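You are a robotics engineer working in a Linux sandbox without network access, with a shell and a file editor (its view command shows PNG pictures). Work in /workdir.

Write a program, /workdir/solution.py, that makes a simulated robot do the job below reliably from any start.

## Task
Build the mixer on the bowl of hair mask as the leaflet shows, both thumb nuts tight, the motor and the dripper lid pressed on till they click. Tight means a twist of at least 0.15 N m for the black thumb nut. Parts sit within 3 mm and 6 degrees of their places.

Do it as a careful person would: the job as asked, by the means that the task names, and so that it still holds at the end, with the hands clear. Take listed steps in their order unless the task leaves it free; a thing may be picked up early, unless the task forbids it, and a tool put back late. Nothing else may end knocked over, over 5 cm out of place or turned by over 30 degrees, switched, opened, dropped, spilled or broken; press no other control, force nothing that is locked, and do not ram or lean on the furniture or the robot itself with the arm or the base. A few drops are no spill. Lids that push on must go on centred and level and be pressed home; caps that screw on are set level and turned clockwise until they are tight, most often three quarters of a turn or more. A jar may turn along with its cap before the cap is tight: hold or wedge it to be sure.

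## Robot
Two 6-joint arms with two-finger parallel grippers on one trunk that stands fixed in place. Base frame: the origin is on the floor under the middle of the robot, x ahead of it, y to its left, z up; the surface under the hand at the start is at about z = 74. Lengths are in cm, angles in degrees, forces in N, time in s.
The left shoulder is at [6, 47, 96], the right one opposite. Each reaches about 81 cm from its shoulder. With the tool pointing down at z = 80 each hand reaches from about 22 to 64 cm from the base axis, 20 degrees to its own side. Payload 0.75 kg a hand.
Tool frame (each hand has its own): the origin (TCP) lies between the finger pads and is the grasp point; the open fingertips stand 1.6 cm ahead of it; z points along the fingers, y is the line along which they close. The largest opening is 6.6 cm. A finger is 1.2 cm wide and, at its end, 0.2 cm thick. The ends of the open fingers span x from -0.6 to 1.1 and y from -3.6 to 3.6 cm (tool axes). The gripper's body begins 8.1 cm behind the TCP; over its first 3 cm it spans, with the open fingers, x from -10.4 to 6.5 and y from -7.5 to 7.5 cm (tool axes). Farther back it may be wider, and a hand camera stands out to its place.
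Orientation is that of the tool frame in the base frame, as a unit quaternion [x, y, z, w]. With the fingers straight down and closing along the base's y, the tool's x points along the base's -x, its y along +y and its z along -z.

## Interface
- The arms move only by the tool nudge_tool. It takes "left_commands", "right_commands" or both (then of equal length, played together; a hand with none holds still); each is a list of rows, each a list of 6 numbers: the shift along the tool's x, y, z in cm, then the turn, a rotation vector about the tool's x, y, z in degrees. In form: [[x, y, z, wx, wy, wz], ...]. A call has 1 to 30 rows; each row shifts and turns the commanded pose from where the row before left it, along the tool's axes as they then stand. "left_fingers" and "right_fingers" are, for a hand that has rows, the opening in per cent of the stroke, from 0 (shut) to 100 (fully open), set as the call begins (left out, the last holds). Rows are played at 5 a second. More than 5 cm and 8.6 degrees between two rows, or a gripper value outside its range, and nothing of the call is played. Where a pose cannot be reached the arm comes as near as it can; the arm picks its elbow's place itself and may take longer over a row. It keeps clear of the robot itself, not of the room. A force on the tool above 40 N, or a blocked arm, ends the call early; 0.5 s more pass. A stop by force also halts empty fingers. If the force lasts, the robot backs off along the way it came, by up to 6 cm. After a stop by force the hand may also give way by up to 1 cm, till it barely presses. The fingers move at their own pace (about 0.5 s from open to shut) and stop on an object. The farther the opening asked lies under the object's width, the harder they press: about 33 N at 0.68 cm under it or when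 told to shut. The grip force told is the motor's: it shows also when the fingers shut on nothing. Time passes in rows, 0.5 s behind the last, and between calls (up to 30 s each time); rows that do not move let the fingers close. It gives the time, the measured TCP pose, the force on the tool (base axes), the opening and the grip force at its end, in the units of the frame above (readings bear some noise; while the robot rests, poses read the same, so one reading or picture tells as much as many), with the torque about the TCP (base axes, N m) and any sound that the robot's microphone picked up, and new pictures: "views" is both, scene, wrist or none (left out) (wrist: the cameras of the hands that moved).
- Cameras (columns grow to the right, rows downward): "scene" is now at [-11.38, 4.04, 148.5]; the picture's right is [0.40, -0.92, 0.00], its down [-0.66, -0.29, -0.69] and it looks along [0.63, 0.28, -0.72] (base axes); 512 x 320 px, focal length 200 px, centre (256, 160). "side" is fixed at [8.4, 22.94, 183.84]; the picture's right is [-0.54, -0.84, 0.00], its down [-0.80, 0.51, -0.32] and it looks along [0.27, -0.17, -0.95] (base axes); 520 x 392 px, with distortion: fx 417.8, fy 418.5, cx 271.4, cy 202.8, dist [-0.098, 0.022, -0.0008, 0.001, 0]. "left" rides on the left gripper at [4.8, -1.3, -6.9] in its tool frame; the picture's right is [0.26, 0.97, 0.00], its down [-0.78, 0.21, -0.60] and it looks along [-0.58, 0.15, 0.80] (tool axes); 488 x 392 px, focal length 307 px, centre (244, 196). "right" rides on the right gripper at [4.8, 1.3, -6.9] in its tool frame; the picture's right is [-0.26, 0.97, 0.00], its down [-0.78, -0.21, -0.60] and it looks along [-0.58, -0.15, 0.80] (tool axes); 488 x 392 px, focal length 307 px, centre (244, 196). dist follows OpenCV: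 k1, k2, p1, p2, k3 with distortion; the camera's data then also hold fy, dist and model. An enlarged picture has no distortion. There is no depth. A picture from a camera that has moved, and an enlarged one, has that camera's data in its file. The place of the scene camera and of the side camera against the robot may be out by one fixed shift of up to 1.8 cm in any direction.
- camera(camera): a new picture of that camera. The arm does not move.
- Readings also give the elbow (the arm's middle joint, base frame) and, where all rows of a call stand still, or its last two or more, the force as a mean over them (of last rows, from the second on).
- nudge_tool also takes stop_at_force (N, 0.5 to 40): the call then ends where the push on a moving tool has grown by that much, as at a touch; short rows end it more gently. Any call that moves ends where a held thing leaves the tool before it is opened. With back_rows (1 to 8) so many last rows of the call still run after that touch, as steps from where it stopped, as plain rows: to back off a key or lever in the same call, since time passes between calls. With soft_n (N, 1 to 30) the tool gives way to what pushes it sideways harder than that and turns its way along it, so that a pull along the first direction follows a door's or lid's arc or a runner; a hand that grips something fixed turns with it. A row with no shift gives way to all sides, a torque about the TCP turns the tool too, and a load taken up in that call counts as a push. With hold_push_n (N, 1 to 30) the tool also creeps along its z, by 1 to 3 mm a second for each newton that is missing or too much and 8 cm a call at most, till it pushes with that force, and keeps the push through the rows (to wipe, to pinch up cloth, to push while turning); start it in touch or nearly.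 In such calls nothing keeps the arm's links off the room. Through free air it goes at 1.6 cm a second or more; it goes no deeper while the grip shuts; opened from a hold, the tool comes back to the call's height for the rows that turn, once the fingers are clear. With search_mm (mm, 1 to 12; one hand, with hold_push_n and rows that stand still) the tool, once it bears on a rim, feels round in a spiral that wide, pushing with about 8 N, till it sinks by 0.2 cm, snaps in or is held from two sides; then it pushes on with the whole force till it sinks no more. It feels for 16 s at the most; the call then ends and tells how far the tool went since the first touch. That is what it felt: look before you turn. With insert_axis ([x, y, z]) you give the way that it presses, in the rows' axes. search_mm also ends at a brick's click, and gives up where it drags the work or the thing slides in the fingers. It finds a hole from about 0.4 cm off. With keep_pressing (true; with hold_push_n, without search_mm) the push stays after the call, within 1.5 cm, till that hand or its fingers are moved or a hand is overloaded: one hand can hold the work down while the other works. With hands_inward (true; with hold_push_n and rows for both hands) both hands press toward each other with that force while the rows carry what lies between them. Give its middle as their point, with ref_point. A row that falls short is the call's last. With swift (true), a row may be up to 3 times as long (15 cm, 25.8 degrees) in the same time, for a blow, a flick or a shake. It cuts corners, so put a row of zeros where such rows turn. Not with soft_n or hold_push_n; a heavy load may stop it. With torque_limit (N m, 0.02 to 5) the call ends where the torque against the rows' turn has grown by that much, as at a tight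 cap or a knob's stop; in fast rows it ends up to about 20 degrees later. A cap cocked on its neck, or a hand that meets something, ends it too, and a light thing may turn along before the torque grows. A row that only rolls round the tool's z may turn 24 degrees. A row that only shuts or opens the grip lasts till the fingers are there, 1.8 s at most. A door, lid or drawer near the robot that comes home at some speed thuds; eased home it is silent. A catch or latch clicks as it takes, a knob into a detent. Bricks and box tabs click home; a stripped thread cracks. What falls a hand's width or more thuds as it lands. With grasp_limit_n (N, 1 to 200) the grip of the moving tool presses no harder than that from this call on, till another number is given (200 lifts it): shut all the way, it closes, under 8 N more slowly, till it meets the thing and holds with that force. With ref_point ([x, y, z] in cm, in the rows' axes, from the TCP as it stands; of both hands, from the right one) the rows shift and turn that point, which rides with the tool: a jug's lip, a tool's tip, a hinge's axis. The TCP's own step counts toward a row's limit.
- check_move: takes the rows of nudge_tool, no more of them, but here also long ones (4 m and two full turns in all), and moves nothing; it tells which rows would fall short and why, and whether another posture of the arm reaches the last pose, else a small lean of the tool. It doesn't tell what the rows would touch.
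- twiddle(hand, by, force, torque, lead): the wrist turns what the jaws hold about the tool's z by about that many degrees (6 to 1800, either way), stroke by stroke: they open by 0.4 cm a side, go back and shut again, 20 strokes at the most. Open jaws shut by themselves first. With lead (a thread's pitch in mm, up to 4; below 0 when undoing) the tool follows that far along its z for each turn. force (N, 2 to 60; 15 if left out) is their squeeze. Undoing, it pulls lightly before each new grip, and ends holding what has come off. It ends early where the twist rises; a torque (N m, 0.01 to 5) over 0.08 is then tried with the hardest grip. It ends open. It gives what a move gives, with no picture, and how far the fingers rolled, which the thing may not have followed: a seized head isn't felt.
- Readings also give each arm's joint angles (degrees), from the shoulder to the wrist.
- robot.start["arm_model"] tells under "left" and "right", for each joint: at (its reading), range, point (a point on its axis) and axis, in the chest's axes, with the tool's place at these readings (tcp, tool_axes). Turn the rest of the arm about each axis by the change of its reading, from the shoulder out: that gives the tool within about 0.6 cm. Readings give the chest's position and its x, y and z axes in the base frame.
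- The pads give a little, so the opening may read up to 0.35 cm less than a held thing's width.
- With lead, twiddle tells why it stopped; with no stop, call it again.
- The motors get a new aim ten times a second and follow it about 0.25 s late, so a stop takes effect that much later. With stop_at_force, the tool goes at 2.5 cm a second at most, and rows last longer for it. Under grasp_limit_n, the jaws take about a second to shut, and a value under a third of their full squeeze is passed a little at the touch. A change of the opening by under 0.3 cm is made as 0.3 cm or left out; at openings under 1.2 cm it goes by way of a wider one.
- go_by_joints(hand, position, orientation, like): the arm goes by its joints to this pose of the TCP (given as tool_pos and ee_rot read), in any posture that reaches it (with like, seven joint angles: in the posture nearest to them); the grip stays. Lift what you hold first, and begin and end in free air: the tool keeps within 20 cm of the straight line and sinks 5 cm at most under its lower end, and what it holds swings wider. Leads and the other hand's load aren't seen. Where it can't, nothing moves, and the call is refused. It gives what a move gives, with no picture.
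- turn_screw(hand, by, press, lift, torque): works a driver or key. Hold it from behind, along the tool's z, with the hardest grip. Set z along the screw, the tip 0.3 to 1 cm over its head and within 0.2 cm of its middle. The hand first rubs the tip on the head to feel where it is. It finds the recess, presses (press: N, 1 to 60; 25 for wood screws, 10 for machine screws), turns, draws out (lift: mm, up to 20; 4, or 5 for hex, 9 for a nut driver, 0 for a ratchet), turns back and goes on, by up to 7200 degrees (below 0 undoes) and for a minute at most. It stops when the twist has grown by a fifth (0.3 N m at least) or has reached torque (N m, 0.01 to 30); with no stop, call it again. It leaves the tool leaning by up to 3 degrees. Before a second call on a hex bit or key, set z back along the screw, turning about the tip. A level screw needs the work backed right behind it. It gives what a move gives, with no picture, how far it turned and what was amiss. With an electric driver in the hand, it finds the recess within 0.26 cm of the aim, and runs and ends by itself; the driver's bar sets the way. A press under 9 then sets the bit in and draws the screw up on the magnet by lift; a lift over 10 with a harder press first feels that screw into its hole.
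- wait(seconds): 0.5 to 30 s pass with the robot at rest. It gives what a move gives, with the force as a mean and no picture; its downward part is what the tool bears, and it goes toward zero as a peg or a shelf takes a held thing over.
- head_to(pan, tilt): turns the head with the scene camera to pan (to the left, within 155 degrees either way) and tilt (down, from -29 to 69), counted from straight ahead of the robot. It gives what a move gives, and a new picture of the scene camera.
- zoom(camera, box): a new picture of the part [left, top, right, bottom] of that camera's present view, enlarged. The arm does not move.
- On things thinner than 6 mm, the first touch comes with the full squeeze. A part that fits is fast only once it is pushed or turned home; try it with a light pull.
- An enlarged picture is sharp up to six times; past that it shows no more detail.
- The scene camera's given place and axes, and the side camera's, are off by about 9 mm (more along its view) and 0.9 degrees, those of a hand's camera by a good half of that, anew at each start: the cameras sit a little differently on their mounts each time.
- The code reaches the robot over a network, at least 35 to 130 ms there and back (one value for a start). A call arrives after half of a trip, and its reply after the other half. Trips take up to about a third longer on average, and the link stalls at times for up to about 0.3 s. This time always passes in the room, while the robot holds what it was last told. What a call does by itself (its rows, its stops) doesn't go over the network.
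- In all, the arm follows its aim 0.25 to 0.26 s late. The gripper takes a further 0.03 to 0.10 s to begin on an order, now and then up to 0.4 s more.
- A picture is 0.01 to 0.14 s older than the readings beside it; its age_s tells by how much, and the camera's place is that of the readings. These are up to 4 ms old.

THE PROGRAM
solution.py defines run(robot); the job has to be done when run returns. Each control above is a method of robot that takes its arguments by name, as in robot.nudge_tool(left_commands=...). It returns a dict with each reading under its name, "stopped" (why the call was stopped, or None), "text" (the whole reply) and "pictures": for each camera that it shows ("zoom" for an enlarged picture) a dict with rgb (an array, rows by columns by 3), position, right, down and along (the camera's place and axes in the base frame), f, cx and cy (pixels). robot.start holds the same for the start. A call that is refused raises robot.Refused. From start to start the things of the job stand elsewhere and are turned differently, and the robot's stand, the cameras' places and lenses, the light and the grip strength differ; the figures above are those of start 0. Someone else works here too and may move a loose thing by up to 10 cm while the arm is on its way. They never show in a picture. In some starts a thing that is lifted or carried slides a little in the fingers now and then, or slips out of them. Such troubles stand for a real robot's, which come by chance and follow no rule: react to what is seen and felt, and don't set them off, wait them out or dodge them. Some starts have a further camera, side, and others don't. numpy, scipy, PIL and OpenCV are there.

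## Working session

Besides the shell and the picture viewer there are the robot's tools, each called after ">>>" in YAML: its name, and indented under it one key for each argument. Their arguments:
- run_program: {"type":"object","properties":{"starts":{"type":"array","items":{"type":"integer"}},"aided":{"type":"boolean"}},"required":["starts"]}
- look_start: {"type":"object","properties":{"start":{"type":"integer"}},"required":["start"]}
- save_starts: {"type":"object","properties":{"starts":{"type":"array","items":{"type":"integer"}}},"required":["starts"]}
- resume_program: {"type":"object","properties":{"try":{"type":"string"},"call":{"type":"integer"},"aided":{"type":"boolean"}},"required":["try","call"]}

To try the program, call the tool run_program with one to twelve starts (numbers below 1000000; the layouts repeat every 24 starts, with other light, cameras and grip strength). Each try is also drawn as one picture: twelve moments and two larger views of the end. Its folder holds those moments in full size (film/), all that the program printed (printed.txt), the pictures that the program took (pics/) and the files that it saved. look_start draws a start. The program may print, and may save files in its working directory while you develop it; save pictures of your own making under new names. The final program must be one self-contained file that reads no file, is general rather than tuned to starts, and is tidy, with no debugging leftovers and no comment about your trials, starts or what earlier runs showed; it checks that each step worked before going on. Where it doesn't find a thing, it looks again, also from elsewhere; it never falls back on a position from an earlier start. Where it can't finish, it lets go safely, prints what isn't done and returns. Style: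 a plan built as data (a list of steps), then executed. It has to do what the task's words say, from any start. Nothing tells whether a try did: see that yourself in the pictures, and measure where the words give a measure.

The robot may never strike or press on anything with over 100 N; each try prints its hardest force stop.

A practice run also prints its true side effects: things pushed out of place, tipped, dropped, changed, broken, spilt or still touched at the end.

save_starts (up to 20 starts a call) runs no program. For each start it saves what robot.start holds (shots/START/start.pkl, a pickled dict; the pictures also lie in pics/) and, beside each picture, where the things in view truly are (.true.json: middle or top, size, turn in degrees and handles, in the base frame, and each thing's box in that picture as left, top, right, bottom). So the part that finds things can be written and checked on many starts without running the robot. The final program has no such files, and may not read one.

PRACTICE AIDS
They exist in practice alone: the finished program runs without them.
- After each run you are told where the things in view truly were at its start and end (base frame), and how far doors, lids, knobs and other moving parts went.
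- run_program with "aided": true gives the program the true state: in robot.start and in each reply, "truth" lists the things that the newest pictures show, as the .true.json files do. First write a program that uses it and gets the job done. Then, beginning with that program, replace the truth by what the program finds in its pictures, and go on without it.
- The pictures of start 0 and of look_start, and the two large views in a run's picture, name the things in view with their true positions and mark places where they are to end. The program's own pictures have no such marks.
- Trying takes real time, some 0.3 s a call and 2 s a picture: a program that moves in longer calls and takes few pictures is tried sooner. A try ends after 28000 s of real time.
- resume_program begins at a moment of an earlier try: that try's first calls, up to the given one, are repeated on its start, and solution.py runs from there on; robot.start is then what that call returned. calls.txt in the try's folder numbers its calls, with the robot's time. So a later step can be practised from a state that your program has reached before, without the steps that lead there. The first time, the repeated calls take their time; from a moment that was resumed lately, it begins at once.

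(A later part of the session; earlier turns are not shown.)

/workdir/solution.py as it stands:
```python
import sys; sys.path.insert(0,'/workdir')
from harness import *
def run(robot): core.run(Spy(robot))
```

>>> run_program:
  starts: [99,101,115,98,109,100,102,105,106,107,108,110]
  aided: true

```text
start 99: the program ran to its end; ended at 1981 s after 1034 calls; force stops 0; side effects: none; picture: runs/055_start99/film.png
truly, at the start (base frame, cm): mixer bowl middle [55.6, 5.3, 78.4], turned 150.0 degrees; wire beater middle [48.1, 49.1, 80.0], turned -60.0 degrees; grey bush middle [54.7, 26.3, 75.5], turned 33.0 degrees; orange gear middle [37.3, -6.9, 75.3], turned 24.0 degrees; wire beater middle [36.4, 16.0, 75.5], turned 170.0 degrees; grey bush middle [44.6, 29.1, 75.5], turned 139.0 degrees; orange gear middle [40.3, -33.6, 75.6], turned -179.0 degrees; bowl lid middle [61.5, 39.5, 77.5], turned 180.0 degrees; blue gear middle [62.6, -33.1, 76.1], turned 33.0 degrees; gear cover middle [48.2, -16.0, 77.2], turned -90.0 degrees; oil dripper middle [60.5, -12.5, 78.1], turned -90.0 degrees; red drip pin middle [60.5, -27.5, 78.7], turned -90.0 degrees; black thumb nut middle [40.4, -20.3, 75.8], turned -110.0 degrees; black thumb nut middle [57.4, -35.8, 75.0], turned -136.0 degrees; cordless motor middle [49.7, -33.7, 77.0], turned -72.0 degrees; dripper lid middle [60.4, -22.0, 75.5], turned -134.0 degrees
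truly, at the end (base frame, cm): mixer bowl middle [38.5, 8.5, 78.4], turned 147.0 degrees; wire beater middle [36.6, 9.7, 80.5], turned -121.0 degrees; grey bush middle [40.3, 7.2, 83.5], turned 3.0 degrees; orange gear middle [36.7, 9.7, 85.0], turned 14.0 degrees; wire beater middle [40.3, 7.3, 80.5], turned 49.0 degrees; grey bush middle [36.7, 9.6, 83.5], turned 112.0 degrees; orange gear middle [40.4, 7.2, 85.0], turned 31.0 degrees; bowl lid middle [38.5, 8.5, 84.7], turned 147.0 degrees; blue gear middle [35.5, 6.0, 85.5], turned 57.0 degrees; gear cover middle [37.6, 7.0, 85.8], turned 147.0 degrees; oil dripper middle [41.5, 13.0, 85.2], turned -157.0 degrees; red drip pin middle [41.5, 12.9, 87.4], turned -60.0 degrees; black thumb nut middle [33.7, 11.1, 87.6], turned 79.0 degrees; black thumb nut middle [43.0, 5.2, 87.6], turned -134.0 degrees; cordless motor middle [35.5, 6.0, 91.5], turned -93.0 degrees; dripper lid middle [41.5, 13.0, 88.6], turned -39.0 degrees
The mixer is built.

start 101: the program ran to its end; ended at 1232 s after 746 calls; force stops 0; side effects: none; picture: runs/055_start101/film.png
truly, at the start (base frame, cm): mixer bowl middle [42.7, 22.6, 78.4], turned 66.0 degrees; wire beater middle [37.0, 50.2, 80.0], turned -94.0 degrees; grey bush middle [27.1, 54.0, 75.0], turned -79.0 degrees; orange gear middle [33.0, 3.0, 75.6], turned -90.0 degrees; wire beater middle [34.7, 38.1, 80.0], turned -55.0 degrees; grey bush middle [35.2, 66.8, 74.7], turned -119.0 degrees; orange gear middle [33.9, -5.8, 75.6], turned -128.0 degrees; bowl lid middle [50.5, 45.6, 77.5], turned 165.0 degrees; blue gear middle [29.4, -21.0, 75.8], turned -93.0 degrees; gear cover middle [43.2, -1.0, 77.2], turned -90.0 degrees; oil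 dripper middle [56.6, -1.2, 77.9], turned 39.0 degrees; red drip pin middle [55.5, -12.5, 78.7], turned -90.0 degrees; black thumb nut middle [48.4, -10.7, 75.8], turned -86.0 degrees; black thumb nut middle [36.3, -16.8, 75.8], turned -137.0 degrees; cordless motor middle [44.8, -19.0, 77.0], turned 116.0 degrees; dripper lid middle [59.9, -19.4, 75.5], turned 11.0 degrees
truly, at the end (base frame, cm): mixer bowl middle [42.7, 22.6, 78.4], turned 66.0 degrees; wire beater middle [41.8, 20.6, 80.5], turned -137.0 degrees; grey bush middle [43.4, 35.1, 79.9], turned -64.0 degrees; orange gear middle [43.3, 36.8, 80.5], turned 142.0 degrees; wire beater middle [43.6, 24.7, 80.5], turned -72.0 degrees; grey bush middle [47.1, 32.9, 81.0], turned -4.0 degrees; orange gear middle [46.8, 34.8, 81.5], turned 175.0 degrees; bowl lid middle [45.4, 34.7, 81.4], turned 149.0 degrees; blue gear middle [42.5, 33.6, 83.9], turned 125.0 degrees; gear cover middle [44.6, 34.4, 83.2], turned 150.0 degrees; oil dripper middle [56.6, -1.2, 77.9], turned 39.0 degrees; red drip pin middle [55.5, -12.5, 78.7], turned -90.0 degrees; black thumb nut middle [41.0, 39.0, 82.5], turned -14.0 degrees; black thumb nut middle [45.0, 26.8, 76.1], turned 123.0 degrees; cordless motor middle [44.8, -19.0, 77.0], turned 116.0 degrees; dripper lid middle [59.9, -19.4, 75.5], turned 11.0 degrees
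thumb nut 2: the thumb nut has missed its place
thumb nut 2: the thumb nut is not where it was thought to be
thumb nut 2: the thumb nut is not where it was thought to be
thumb nut 2: the thumb nut is not where it was thought to be
thumb nut 2: the thumb nut lies otherwise than it seemed
thumb nut 2: the thumb nut is not where it was thought to be
thumb nut 2: the thumb nut is not where it was thought to be
thumb nut 2: the thumb nut is not where it was thought to be
Not done: thumb nut 2, thumb nut 2 tight, thumb nut 1 still tight, lid square on the bowl, motor, motor clicked, dripper, dripper lid, dripper lid clicked, drip pin, lid still square

start 115: the program ran to its end; ended at 1801 s after 1014 calls; force stops 0; side effects: none; picture: runs/055_start115/film.png
truly, at the start (base frame, cm): mixer bowl middle [46.4, 17.8, 78.4], turned 130.0 degrees; wire beater middle [37.4, 38.1, 80.0], turned 114.0 degrees; grey bush middle [34.4, 52.5, 75.5], turned 12.0 degrees; orange gear middle [36.8, -2.1, 75.6], turned 127.0 degrees; wire beater middle [55.5, 35.7, 80.0], turned -100.0 degrees; grey bush middle [42.8, 62.9, 75.0], turned 19.0 degrees; orange gear middle [66.1, -17.7, 75.3], turned 111.0 degrees; bowl lid middle [57.7, 49.5, 77.5], turned 85.0 degrees; blue gear middle [35.4, -22.4, 76.1], turned -15.0 degrees; gear cover middle [49.0, -6.1, 77.2], turned 166.0 degrees; oil dripper middle [59.2, -24.0, 77.9], turned -83.0 degrees; red drip pin middle [60.5, -17.5, 78.7], turned -90.0 degrees; black thumb nut middle [40.4, -30.4, 75.0], turned -66.0 degrees; black thumb nut middle [36.6, -14.5, 75.8], turned 3.0 degrees; cordless motor middle [55.1, -17.5, 77.0], turned 83.0 degrees; dripper lid middle [70.1, -25.1, 74.7], turned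 -4.0 degrees
truly, at the end (base frame, cm): mixer bowl middle [46.4, 17.9, 78.4], turned 130.0 degrees; wire beater middle [45.0, 19.7, 80.5], turned 98.0 degrees; grey bush middle [47.9, 16.4, 83.5], turned 58.0 degrees; orange gear middle [47.8, 16.4, 85.0], turned 170.0 degrees; wire beater middle [47.8, 16.3, 80.5], turned -132.0 degrees; grey bush middle [45.1, 19.8, 83.5], turned -158.0 degrees; orange gear middle [45.1, 19.8, 85.0], turned -152.0 degrees; bowl lid middle [46.5, 18.1, 84.7], turned -51.0 degrees; blue gear middle [50.2, 19.5, 85.5], turned -96.0 degrees; gear cover middle [47.8, 19.2, 85.8], turned -51.0 degrees; oil dripper middle [42.3, 14.6, 85.2], turned -134.0 degrees; red drip pin middle [42.4, 14.6, 87.4], turned -83.0 degrees; black thumb nut middle [43.3, 22.6, 87.6], turned -88.0 degrees; black thumb nut middle [50.3, 14.1, 87.6], turned -36.0 degrees; cordless motor middle [50.1, 19.5, 91.5], turned 7.0 degrees; dripper lid middle [42.3, 14.6, 88.6], turned 20.0 degrees
The mixer is built.

start 98: the program ran to its end; ended at 1820 s after 963 calls; force stops 0; side effects: none; picture: runs/055_start98/film.png
truly, at the start (base frame, cm): mixer bowl middle [42.6, 12.9, 78.4], turned -102.0 degrees; wire beater middle [35.7, 56.0, 80.0], turned -148.0 degrees; grey bush middle [45.4, 55.4, 75.5], turned 71.0 degrees; orange gear middle [46.6, -20.3, 75.6], turned -141.0 degrees; wire beater middle [31.8, 32.9, 80.0], turned 174.0 degrees; grey bush middle [55.8, 47.2, 75.5], turned -53.0 degrees; orange gear middle [37.5, -11.5, 75.6], turned -7.0 degrees; bowl lid middle [47.2, 34.5, 77.5], turned 2.0 degrees; blue gear middle [39.4, -5.7, 76.1], turned 30.0 degrees; gear cover middle [48.0, -5.5, 77.2],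 turned -93.0 degrees; oil dripper middle [58.2, -26.8, 77.9], turned -79.0 degrees; red drip pin middle [56.7, -21.5, 78.7], turned -92.0 degrees; black thumb nut middle [42.9, -30.9, 75.0], turned 135.0 degrees; black thumb nut middle [32.3, -24.7, 75.8], turned -4.0 degrees; cordless motor middle [50.0, -28.1, 77.0], turned 142.0 degrees; dripper lid middle [39.4, -21.5, 75.5], turned 140.0 degrees
truly, at the end (base frame, cm): mixer bowl middle [42.7, 13.0, 78.4], turned -101.0 degrees; wire beater middle [42.4, 10.8, 80.5], turned 150.0 degrees; grey bush middle [43.2, 15.1, 83.5], turned 7.0 degrees; orange gear middle [42.4, 10.8, 85.0], turned -11.0 degrees; wire beater middle [43.2, 15.1, 80.5], turned 166.0 degrees; grey bush middle [42.5, 10.8, 83.5], turned -66.0 degrees; orange gear middle [43.3, 15.1, 85.0], turned -9.0 degrees; bowl lid middle [42.9, 13.0, 84.7], turned -101.0 degrees; blue gear middle [46.3, 11.1, 85.5], turned 51.0 degrees; gear cover middle [44.6, 12.6, 85.8], turned -101.0 degrees; oil dripper middle [37.5, 14.0, 85.2], turned -154.0 degrees; red drip pin middle [37.4, 14.1, 87.4], turned 56.0 degrees; black thumb nut middle [44.4, 18.3, 87.6], turned -22.0 degrees; black thumb nut middle [42.2, 7.5, 87.6], turned -180.0 degrees; cordless motor middle [46.4, 11.1, 91.5], turned 42.0 degrees; dripper lid middle [37.5, 14.0, 88.6], turned -47.0 degrees
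orange gear 1: the orange gear is not where it was thought to be
The mixer is built.

start 109: the program ran to its end; ended at 1816 s after 1014 calls; force stops 0; side effects: none; picture: runs/055_start109/film.png
truly, at the start (base frame, cm): mixer bowl middle [48.6, 20.8, 78.4], turned -28.0 degrees; wire beater middle [45.0, 35.6, 80.0], turned 89.0 degrees; grey bush middle [28.4, 59.0, 75.5], turned -106.0 degrees; orange gear middle [31.3, -2.2, 75.6], turned -42.0 degrees; wire beater middle [30.7, 39.2, 80.0], turned 11.0 degrees; grey bush middle [28.3, 45.4, 75.5], turned -158.0 degrees; orange gear middle [31.5, -11.2, 75.6], turned -133.0 degrees; bowl lid middle [47.9, 53.3, 77.5], turned 172.0 degrees; blue gear middle [49.6, -26.2, 75.8], turned 60.0 degrees; gear cover middle [45.0, -1.2, 77.2], turned -79.0 degrees; oil dripper middle [53.2, -27.8, 75.7], turned -11.0 degrees; red drip pin middle [55.5, -17.5, 78.7], turned -90.0 degrees; black thumb nut middle [58.0, 6.3, 75.0], turned 101.0 degrees; black thumb nut middle [34.8, -25.8, 75.0], turned -130.0 degrees; cordless motor middle [40.9, -17.7, 77.0], turned -121.0 degrees; dripper lid middle [56.6, -6.1, 75.5], turned 48.0 degrees
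truly, at the end (base frame, cm): mixer bowl middle [48.8, 21.0, 78.4], turned -30.0 degrees; wire beater middle [50.7, 19.8, 80.5], turned 75.0 degrees; grey bush middle [50.7, 19.8, 83.5], turned -52.0 degrees; orange gear middle [50.7, 19.7, 85.0], turned -14.0 degrees; wire beater middle [46.9, 22.0, 80.5], turned 1.0 degrees; grey bush middle [46.9, 22.0, 83.5], turned -139.0 degrees; orange gear middle [46.9, 22.0, 85.0], turned -66.0 degrees; bowl lid middle [48.9, 20.9, 84.7], turned 149.0 degrees; blue gear middle [45.9, 18.3, 85.5], turned 166.0 degrees; gear cover middle [48.0, 19.5, 85.8], turned 149.0 degrees; oil dripper middle [51.7, 25.6, 85.2], turned -81.0 degrees; red drip pin middle [51.7, 25.6, 87.4], turned -14.0 degrees; black thumb nut middle [43.9, 23.4, 87.6], turned 81.0 degrees; black thumb nut middle [53.4, 17.7, 87.6], turned 10.0 degrees; cordless motor middle [45.9, 18.3, 91.5], turned -122.0 degrees; dripper lid middle [51.7, 25.6, 88.6], turned 92.0 degrees
orange gear 1: the orange gear is not where it was thought to be
The mixer is built.

start 100: the program ran to its end; ended at 1859 s after 1033 calls; force stops 0; side effects: none; picture: runs/055_start100/film.png
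truly, at the start (base frame, cm): mixer bowl middle [49.3, 14.9, 78.4], turned 76.0 degrees; wire beater middle [48.6, 54.0, 80.0], turned 137.0 degrees; grey bush middle [31.6, 56.0, 75.0], turned 80.0 degrees; orange gear middle [36.3, -7.0, 75.6], turned -120.0 degrees; wire beater middle [39.2, 46.9, 80.0], turned -99.0 degrees; grey bush middle [42.2, 54.2, 75.5], turned 108.0 degrees; orange gear middle [39.9, -16.1, 75.6], turned -39.0 degrees; bowl lid middle [54.0, 38.5, 77.5], turned -90.0 degrees; blue gear middle [42.9, -25.6, 76.1], turned 81.0 degrees; gear cover middle [48.9, -8.3, 77.2], turned -86.0 degrees; oil dripper middle [60.9, -31.8, 75.9], turned -177.0 degrees; red drip pin middle [61.9, -19.0, 78.7], turned -86.0 degrees; black thumb nut middle [65.6, -25.2, 75.8], turned 44.0 degrees; black thumb nut middle [56.3, -10.8, 75.8], turned -2.0 degrees; cordless motor middle [50.5, -23.4, 77.0], turned -2.0 degrees; dripper lid middle [61.4, -11.5, 75.5], turned -86.0 degrees
truly, at the end (base frame, cm): mixer bowl middle [49.7, 15.5, 78.4], turned 82.0 degrees; wire beater middle [49.4, 13.3, 80.5], turned 89.0 degrees; grey bush middle [49.5, 13.3, 83.5], turned 44.0 degrees; orange gear middle [50.2, 17.6, 85.0], turned -117.0 degrees; wire beater middle [50.1, 17.6, 80.5], turned -135.0 degrees; grey bush middle [50.2, 17.6, 83.5], turned 43.0 degrees; orange gear middle [49.5, 13.3, 85.0], turned -93.0 degrees; bowl lid middle [49.9, 15.4, 84.7], turned 80.0 degrees; gear cover middle [48.1, 15.7, 85.8], turned 80.0 degrees; oil dripper middle [55.3, 14.5, 85.2], turned -3.0 degrees; red drip pin middle [55.3, 14.5, 87.4], turned -42.0 degrees; black thumb nut middle [48.5, 10.1, 87.6], turned 176.0 degrees; black thumb nut middle [50.5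, 20.9, 87.6], turned 137.0 degrees; cordless motor middle [46.4, 17.3, 91.5], turned -168.0 degrees; dripper lid middle [55.3, 14.5, 88.6], turned -20.0 degrees; parts board middle [49.5, 42.5, 75.4], turned -90.0 degrees
The mixer is built.

start 102: the program ran to its end; ended at 2691 s after 486 calls; force stops 0; side effects: mixer beater1 on the floor; picture: runs/055_start102/film.png
truly, at the start (base frame, cm): mixer bowl middle [42.4, 24.7, 78.4], turned 56.0 degrees; wire beater middle [34.3, 71.9, 75.6], turned -166.0 degrees; grey bush middle [30.1, 52.2, 75.5], turned -51.0 degrees; orange gear middle [33.7, 7.4, 75.5], turned 76.0 degrees; wire beater middle [31.8, 73.8, 75.5], turned 176.0 degrees; grey bush middle [50.2, 59.6, 75.5], turned -45.0 degrees; orange gear middle [33.8, -12.9, 75.6], turned 3.0 degrees; bowl lid middle [49.0, 48.6, 77.5], turned -90.0 degrees; blue gear middle [54.0, -19.2, 76.1], turned -131.0 degrees; gear cover middle [43.1, 4.9, 77.2], turned 88.0 degrees; oil dripper middle [61.8, -0.4, 75.7], turned -40.0 degrees; red drip pin middle [55.5, -12.5, 78.7], turned -90.0 degrees; black thumb nut middle [33.7, -3.7, 75.8], turned 53.0 degrees; black thumb nut middle [29.7, -5.9, 75.8], turned 5.0 degrees; cordless motor middle [46.3, -6.6, 77.0], turned -23.0 degrees; dripper lid middle [39.0, -21.0, 75.2], turned 141.0 degrees
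truly, at the end (base frame, cm): mixer bowl middle [42.4, 24.7, 78.4], turned 56.0 degrees; wire beater middle [43.6, 26.5, 80.5], turned 111.0 degrees; grey bush middle [30.1, 52.2, 75.5], turned -51.0 degrees; orange gear middle [33.7, 7.4, 75.5], turned 76.0 degrees; wire beater middle [-51.7, 94.9, 1.5], turned 170.0 degrees; grey bush middle [50.2, 59.6, 75.5], turned -45.0 degrees; orange gear middle [33.8, -12.9, 75.6], turned 3.0 degrees; bowl lid middle [49.0, 48.6, 77.5], turned -90.0 degrees; blue gear middle [54.0, -19.2, 76.1], turned -131.0 degrees; gear cover middle [43.1, 4.9, 77.2], turned 88.0 degrees; oil dripper middle [61.8, -0.4, 75.7], turned -40.0 degrees; red drip pin middle [55.5, -12.5, 78.7], turned -90.0 degrees; black thumb nut middle [33.7, -3.7, 75.8], turned 53.0 degrees; black thumb nut middle [29.7, -5.9, 75.8], turned 5.0 degrees; cordless motor middle [45.7, -7.8, 77.0], turned -119.0 degrees; dripper lid middle [39.0, -21.0, 75.2], turned 140.0 degrees
beater 2: the beater is not where it was thought to be
beater 2: the beater is not where it was thought to be
beater 2: the beater is not where it was thought to be
beater 2: the beater is not to be found
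beater 2: no way to get at the beater
beater 2: the beater lies otherwise than it seemed
beater 2: the beater is not where it was thought to be
beater 2: the beater is not where it was thought to be
Not done: beater 2, bowl within reach, with the beaters out of its way, lid, bush 1, bush 2, orange gear 1, orange gear 2, blue gear, cover, thumb nut 1, thumb nut 1 tight, thumb nut 2, thumb nut 2 tight, thumb nut 1 still tight, lid square on the bowl, motor, motor clicked, dripper, dripper lid, dripper lid clicked, drip pin, lid still square

start 105: the program ran to its end; ended at 1804 s after 1008 calls; force stops 0; side effects: none; picture: runs/055_start105/film.png
truly, at the start (base frame, cm): mixer bowl middle [53.5, 12.5, 78.4], turned -173.0 degrees; wire beater middle [31.4, 38.9, 80.0], turned 172.0 degrees; grey bush middle [45.2, 58.7, 75.5], turned 143.0 degrees; orange gear middle [30.0, 1.7, 75.4], turned -164.0 degrees; wire beater middle [38.2, 54.4, 80.0], turned 143.0 degrees; grey bush middle [29.2, 46.9, 75.5], turned 131.0 degrees; orange gear middle [32.1, -4.7, 75.6], turned 10.0 degrees; bowl lid middle [52.3, 37.3, 77.5], turned 172.0 degrees; blue gear middle [32.8, -25.2, 76.1], turned -160.0 degrees; gear cover middle [41.9, -6.7, 77.2], turned -89.0 degrees; oil dripper middle [46.6, -17.9, 77.9], turned -2.0 degrees; red drip pin middle [54.5, -17.9, 78.7], turned -89.0 degrees; black thumb nut middle [63.6, -14.2, 75.0], turned 59.0 degrees; black thumb nut middle [57.0, -22.2, 75.8], turned -10.0 degrees; cordless motor middle [29.3, -19.1, 77.0], turned 63.0 degrees; dripper lid middle [48.2, -24.0, 75.5], turned -61.0 degrees
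truly, at the end (base frame, cm): mixer bowl middle [47.6, 16.1, 78.4], turned -177.0 degrees; wire beater middle [49.8, 16.2, 80.5], turned 101.0 degrees; grey bush middle [49.8, 16.2, 83.5], turned 76.0 degrees; orange gear middle [45.4, 15.8, 85.0], turned -163.0 degrees; wire beater middle [45.4, 15.9, 80.5], turned -16.0 degrees; grey bush middle [45.4, 15.8, 83.5], turned 76.0 degrees; orange gear middle [49.8, 16.2, 85.0], turned -45.0 degrees; bowl lid middle [47.6, 15.9, 84.7], turned -176.0 degrees; blue gear middle [46.7, 12.1, 85.5], turned 138.0 degrees; gear cover middle [47.6, 14.2, 85.8], turned -176.0 degrees; oil dripper middle [47.2, 21.4, 85.2], turned 65.0 degrees; red drip pin middle [47.2, 21.3, 87.4], turned -164.0 degrees; black thumb nut middle [42.1, 15.1, 87.6], turned 4.0 degrees; black thumb nut middle [53.1, 16.0, 87.6], turned -104.0 degrees; cordless motor middle [46.6, 12.1, 91.5], turned -142.0 degrees; dripper lid middle [47.2, 21.4, 88.6], turned -10.0 degrees
dripper: the dripper is not where it was thought to be
The mixer is built.

start 106: the program ran to its end; ended at 1720 s after 983 calls; force stops 0; side effects: none; picture: runs/055_start106/film.png
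truly, at the start (base frame, cm): mixer bowl middle [49.0, 19.0, 78.4], turned -17.0 degrees; wire beater middle [35.9, 49.8, 80.0], turned -143.0 degrees; grey bush middle [36.0, 59.0, 75.5], turned -33.0 degrees; orange gear middle [36.0, 0.5, 75.6], turned 160.0 degrees; wire beater middle [52.1, 57.7, 80.0], turned -16.0 degrees; grey bush middle [42.9, 61.9, 74.8], turned 11.0 degrees; orange gear middle [34.1, -13.1, 75.6], turned 57.0 degrees; bowl lid middle [51.6, 40.7, 77.5], turned 75.0 degrees; blue gear middle [39.5, -23.7, 76.1], turned 140.0 degrees; gear cover middle [47.4, -5.6, 77.2], turned -90.0 degrees; oil dripper middle [63.0, -3.0, 77.9], turned -91.0 degrees; red drip pin middle [59.8, -17.1, 78.7], turned -90.0 degrees; black thumb nut middle [57.2, -13.4, 75.8], turned 124.0 degrees; black thumb nut middle [65.6, -23.6, 75.0], turned -27.0 degrees; cordless motor middle [51.1, -22.8, 77.0], turned 108.0 degrees; dripper lid middle [50.4, -16.0, 75.5], turned -76.0 degrees
truly, at the end (base frame, cm): mixer bowl middle [49.3, 19.3, 78.4], turned -20.0 degrees; wire beater middle [51.4, 18.6, 80.5], turned 174.0 degrees; grey bush middle [51.5, 18.7, 83.5], turned -90.0 degrees; orange gear middle [51.4, 18.7, 85.0], turned -140.0 degrees; wire beater middle [47.2, 20.1, 80.5], turned -60.0 degrees; grey bush middle [47.3, 20.0, 83.5], turned -18.0 degrees; orange gear middle [47.3, 20.0, 85.0], turned 106.0 degrees; bowl lid middle [49.4, 19.3, 84.7], turned -18.0 degrees; blue gear middle [51.7, 22.5, 85.5], turned 175.0 degrees; gear cover middle [50.0, 20.9, 85.8], turned -19.0 degrees; oil dripper middle [47.7, 14.0, 85.2], turned -34.0 degrees; red drip pin middle [47.7, 14.0, 87.4], turned -21.0 degrees; black thumb nut middle [54.8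, 18.0, 87.6], turned -27.0 degrees; black thumb nut middle [44.3, 21.4, 87.6], turned 147.0 degrees; cordless motor middle [51.8, 22.5, 91.5], turned -108.0 degrees; dripper lid middle [47.7, 14.0, 88.6], turned 26.0 degrees
thumb nut 1 tight: the thumb nut does not get tight
thumb nut 2: the thumb nut has missed its place
The mixer is built.

start 107: the program ran to its end; ended at 1679 s after 966 calls; force stops 1, the hardest at 40 N; side effects: none; picture: runs/055_start107/film.png
truly, at the start (base frame, cm): mixer bowl middle [38.8, 7.2, 78.4], turned 87.0 degrees; wire beater middle [32.7, 33.3, 80.0], turned 138.0 degrees; grey bush middle [38.9, 51.8, 75.5], turned 23.0 degrees; orange gear middle [29.4, -10.8, 75.6], turned 150.0 degrees; wire beater middle [37.5, 45.1, 80.0], turned 47.0 degrees; grey bush middle [45.5, 48.3, 75.5], turned -126.0 degrees; orange gear middle [34.6, -20.0, 75.6], turned 169.0 degrees; bowl lid middle [52.7, 31.3, 77.5], turned 177.0 degrees; blue gear middle [30.0, -29.2, 76.1], turned 103.0 degrees; gear cover middle [43.2, -15.5, 77.2], turned -92.0 degrees; oil dripper middle [51.8, -12.2, 77.9], turned -152.0 degrees; red drip pin middle [55.0, -27.5, 78.7], turned -92.0 degrees; black thumb nut middle [65.3, -8.8, 75.0], turned 63.0 degrees; black thumb nut middle [55.9, -39.5, 75.0], turned 106.0 degrees; cordless motor middle [48.8, -35.8, 76.8], turned -24.0 degrees; dripper lid middle [58.9, -22.8, 75.5], turned -165.0 degrees
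truly, at the end (base frame, cm): mixer bowl middle [38.7, 7.2, 78.4], turned 87.0 degrees; wire beater middle [38.4, 5.2, 80.5], turned 110.0 degrees; grey bush middle [38.3, 5.2, 83.5], turned -67.0 degrees; orange gear middle [39.2, 9.6, 85.0], turned 154.0 degrees; wire beater middle [39.0, 9.5, 80.5], turned -8.0 degrees; grey bush middle [39.1, 9.6, 83.5], turned -175.0 degrees; orange gear middle [38.2, 5.3, 85.0], turned -102.0 degrees; bowl lid middle [38.7, 7.4, 84.7], turned 77.0 degrees; blue gear middle [35.4, 9.5, 85.5], turned 15.0 degrees; gear cover middle [37.0, 7.8, 85.8], turned 77.0 degrees; oil dripper middle [44.1, 6.2, 85.2], turned -61.0 degrees; red drip pin middle [44.1, 6.3, 87.4], turned -146.0 degrees; black thumb nut middle [39.6, 12.9, 87.6], turned 140.0 degrees; black thumb nut middle [37.1, 2.2, 87.6], turned -116.0 degrees; cordless motor middle [35.3, 9.5, 91.5], turned -63.0 degrees; dripper lid middle [44.1, 6.2, 88.6], turned -59.0 degrees
cover: the cover is not where it was thought to be
The mixer is built.

start 108: the program ran to its end; ended at 1354 s after 799 calls; force stops 0; side effects: none; picture: runs/055_start108/film.png
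truly, at the start (base frame, cm): mixer bowl middle [52.4, 17.6, 78.4], turned 1.0 degrees; wire beater middle [40.3, 47.2, 80.0], turned -169.0 degrees; grey bush middle [38.2, 57.5, 75.0], turned 177.0 degrees; orange gear middle [53.2, -31.2, 75.4], turned 65.0 degrees; wire beater middle [40.2, 30.0, 80.0], turned 26.0 degrees; grey bush middle [51.8, 35.0, 75.5], turned 132.0 degrees; orange gear middle [35.0, -7.9, 75.6], turned -68.0 degrees; bowl lid middle [55.7, 50.1, 77.5], turned -51.0 degrees; blue gear middle [37.7, -27.7, 76.1], turned -120.0 degrees; gear cover middle [51.6, -1.8, 77.0], turned -48.0 degrees; oil dripper middle [69.4, -15.3, 75.7], turned 69.0 degrees; red drip pin middle [59.9, -23.0, 78.7], turned -92.0 degrees; black thumb nut middle [63.2, -7.6, 75.8], turned -58.0 degrees; black thumb nut middle [69.6, -29.0, 75.0], turned 103.0 degrees; cordless motor middle [37.5, -20.8, 77.0], turned 110.0 degrees; dripper lid middle [50.9, -23.5, 75.5], turned -125.0 degrees
truly, at the end (base frame, cm): mixer bowl middle [49.5, 19.3, 78.4], turned 0.0 degrees; wire beater middle [47.4, 19.3, 80.5], turned 150.0 degrees; grey bush middle [47.5, 19.3, 83.5], turned 156.0 degrees; orange gear middle [47.5, 19.4, 85.0], turned 109.0 degrees; wire beater middle [51.8, 19.2, 80.5], turned 15.0 degrees; grey bush middle [51.9, 19.2, 83.5], turned 123.0 degrees; orange gear middle [51.9, 19.2, 85.0], turned -27.0 degrees; bowl lid middle [49.7, 19.3, 84.7], turned -1.0 degrees; blue gear middle [51.0, 23.0, 85.5], turned -72.0 degrees; gear cover middle [65.7, 34.0, 76.4], turned 94.0 degrees; oil dripper middle [69.4, -15.3, 75.7], turned 69.0 degrees; red drip pin middle [59.9, -23.0, 78.7], turned -92.0 degrees; black thumb nut middle [63.2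, -7.6, 75.8], turned -58.0 degrees; black thumb nut middle [69.6, -29.0, 75.0], turned 103.0 degrees; cordless motor middle [37.5, -20.8, 77.0], turned -160.0 degrees; dripper lid middle [50.9, -23.5, 75.5], turned -125.0 degrees
cover: the left arm was stopped on its way
cover: the cover is not where it was thought to be
cover: the cover is not where it was thought to be
cover: the cover is not where it was thought to be
cover: the cover is not to be found
cover: the cover is not where it was thought to be
cover: the cover is not where it was thought to be
cover: the cover is not where it was thought to be
Not done: cover, thumb nut 1, thumb nut 1 tight, thumb nut 2, thumb nut 2 tight, thumb nut 1 still tight, lid square on the bowl, motor, motor clicked, dripper, dripper lid, dripper lid clicked, drip pin, lid still square

start 110: the program ran to its end; ended at 1780 s after 981 calls; force stops 0; side effects: none; picture: runs/055_start110/film.png
truly, at the start (base frame, cm): mixer bowl middle [42.9, 15.8, 78.4], turned -176.0 degrees; wire beater middle [44.5, 42.2, 80.0], turned -157.0 degrees; grey bush middle [40.1, 48.3, 75.5], turned -179.0 degrees; orange gear middle [35.7, -22.6, 75.6], turned 59.0 degrees; wire beater middle [29.9, 42.3, 80.0], turned -96.0 degrees; grey bush middle [38.0, 61.3, 75.5], turned -149.0 degrees; orange gear middle [33.0, -10.0, 75.6], turned -90.0 degrees; bowl lid middle [51.5, 55.8, 77.5], turned -78.0 degrees; blue gear middle [28.3, -16.7, 75.9], turned 164.0 degrees; gear cover middle [44.6, -6.5, 77.2], turned -2.0 degrees; oil dripper middle [57.2, 6.5, 75.8], turned -143.0 degrees; red drip pin middle [55.5, -17.5, 78.7], turned -90.0 degrees; black thumb nut middle [45.5, -30.1, 75.0], turned -69.0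 degrees; black thumb nut middle [48.2, -20.8, 75.8], turned 10.0 degrees; cordless motor middle [54.0, -24.7, 77.0], turned -156.0 degrees; dripper lid middle [59.6, -7.5, 75.5], turned 116.0 degrees
truly, at the end (base frame, cm): mixer bowl middle [42.5, 15.5, 78.4], turned -179.0 degrees; wire beater middle [44.6, 15.6, 80.5], turned 169.0 degrees; grey bush middle [40.2, 15.5, 83.5], turned 144.0 degrees; orange gear middle [44.5, 15.5, 85.0], turned 125.0 degrees; wire beater middle [40.3, 15.5, 80.5], turned 178.0 degrees; grey bush middle [44.6, 15.6, 83.5], turned -180.0 degrees; orange gear middle [40.2, 15.5, 85.0], turned -62.0 degrees; bowl lid middle [42.3, 15.5, 84.7], turned -180.0 degrees; blue gear middle [41.1, 11.7, 85.5], turned -9.0 degrees; gear cover middle [42.3, 13.7, 85.8], turned -180.0 degrees; oil dripper middle [42.3, 20.9, 85.2], turned 56.0 degrees; red drip pin middle [42.3, 20.9, 87.4], turned -85.0 degrees; black thumb nut middle [47.8, 15.1, 87.6], turned -91.0 degrees; black thumb nut middle [36.8, 15.0, 87.6], turned -161.0 degrees; cordless motor middle [41.2, 11.7, 91.5], turned -125.0 degrees; dripper lid middle [42.3, 20.9, 88.6], turned -121.0 degrees
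The mixer is built.
```

```bash
cd /workdir && ls && wc -l src/*.py && cat tools/mis.sh tools/seg.sh tools/res.sh && tools/mis.sh 055
```

```text
__pycache__
core.py
dev.py
dev_wrapper.py
exp0.py
exp1.py
exp2.py
harness.py
kin0.py
pics
runs
shots
solution.py
src
src_046
src_053
src_054
src_055
start0
tools
v
   134 src/a_base.py
   200 src/b_solids.py
   166 src/c_parts.py
   218 src/d_view.py
   149 src/e_belief.py
   269 src/f_arm.py
   135 src/g_grips.py
   108 src/h_spot.py
   266 src/h_table.py
   239 src/h_takestock.py
   202 src/i_ways.py
   195 src/j_hands.py
   307 src/k_fit.py
   290 src/m_job.py
  2878 total
#!/bin/bash
for d in /workdir/runs/$1_start*; do echo "== ${d##*_}: $(grep CHECKPOINT $d/log.txt | tail -1 | cut -c1-90)"; grep -e MISHAP -e Traceback $d/log.txt | sed 's/MISHAP //; s/is not where it was thought to be/LOST/; s/ the / /g' | awk '{n=$1; $1=""; if($0==p){c++} else {if(p)printf "%s%s%s;", pn, p, (c>1?" x"c:""); p=$0; pn=n; c=1}} END{printf "%s%s%s\n", pn, p, (c>1?" x"c:"")}' | cut -c1-${W:-900}; done
#!/bin/bash
# seg.sh run start from to
grep -v -e "m fingers" -e "stops so far" /workdir/runs/$1_start$2/log.txt | awk -v a=$3 -v b=$4 '$1>=a && $1<=b' | cut -c1-${W:-170}
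#!/bin/bash
# res.sh checkpoint [upto]
cat > /workdir/solution.py <<F
import sys; sys.path.insert(0,'/workdir')
from harness import *
def run(robot): resume(robot,'$1',${2:-None})
F
== start100: 1032 CHECKPOINT lid still square call 1032 real 3875 cpu 312 robot 1855.3
1033 The mixer is built.
== start101:  539 CHECKPOINT thumb nut 1 tight call 539 real 2091 cpu 218 robot 965.0
587 thumb nut 2: thumb nut has missed its place;618 thumb nut 2: thumb nut LOST x3;684 thumb nut 2: thumb nut lies otherwise than it seemed;691 thumb nut 2: thumb nut LOST x3;746 Not done: thumb nut 2, thumb nut 2 tight, thumb nut 1 still tight, lid square on bowl, motor, motor clicked, dripper, dripper lid, dripper lid clicked, drip pin, lid still square
== start102:  132 CHECKPOINT beater 1 call 132 real 1286 cpu 283 robot 491.7
139 beater 2: beater LOST x3;370 beater 2: beater is not to be found;399 beater 2: no way to get at beater;408 beater 2: beater lies otherwise than it seemed;431 beater 2: beater LOST x2;486 Not done: beater 2, bowl within reach, with beaters out of its way, lid, bush 1, bush 2, orange gear 1, orange gear 2, blue gear, cover, thumb nut 1, thumb nut 1 tight, thumb nut 2, thumb nut 2 tight, thumb nut 1 still tight, lid square on bowl, motor, motor clicked, dripper, dripper lid, dripper lid clicked, drip pin, lid still square
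== start105: 1007 CHECKPOINT lid still square call 1007 real 3690 cpu 328 robot 1799.9
790 dripper: dripper LOST;1008 The mixer is built.
== start106:  981 CHECKPOINT lid still square call 981 real 3723 cpu 264 robot 1709.1
560 thumb nut 1 tight: thumb nut does not get tight;641 thumb nut 2: thumb nut has missed its place;983 The mixer is built.
== start107:  964 CHECKPOINT lid still square call 964 real 3543 cpu 254 robot 1669.9
375 cover: cover LOST;966 The mixer is built.
== start108:  429 CHECKPOINT blue gear call 429 real 1637 cpu 204 robot 763.7
449 cover: left arm was stopped on its way;473 cover: cover LOST x3;612 cover: cover is not to be found;671 cover: cover LOST x3;799 Not done: cover, thumb nut 1, thumb nut 1 tight, thumb nut 2, thumb nut 2 tight, thumb nut 1 still tight, lid square on bowl, motor, motor clicked, dripper, dripper lid, dripper lid clicked, drip pin, lid still square
== start109: 1013 CHECKPOINT lid still square call 1013 real 3683 cpu 303 robot 1811.6
266 orange gear 1: orange gear LOST;1014 The mixer is built.
== start110:  980 CHECKPOINT lid still square call 980 real 3603 cpu 266 robot 1776.1
981 The mixer is built.
== start115: 1012 CHECKPOINT lid still square call 1012 real 3832 cpu 337 robot 1791.1
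1014 The mixer is built.
== start98:  961 CHECKPOINT lid still square call 961 real 3905 cpu 388 robot 1809.1
251 orange gear 1: orange gear LOST;963 The mixer is built.
== start99: 1032 CHECKPOINT lid still square call 1032 real 4008 cpu 381 robot 1970.9
1034 The mixer is built.
```

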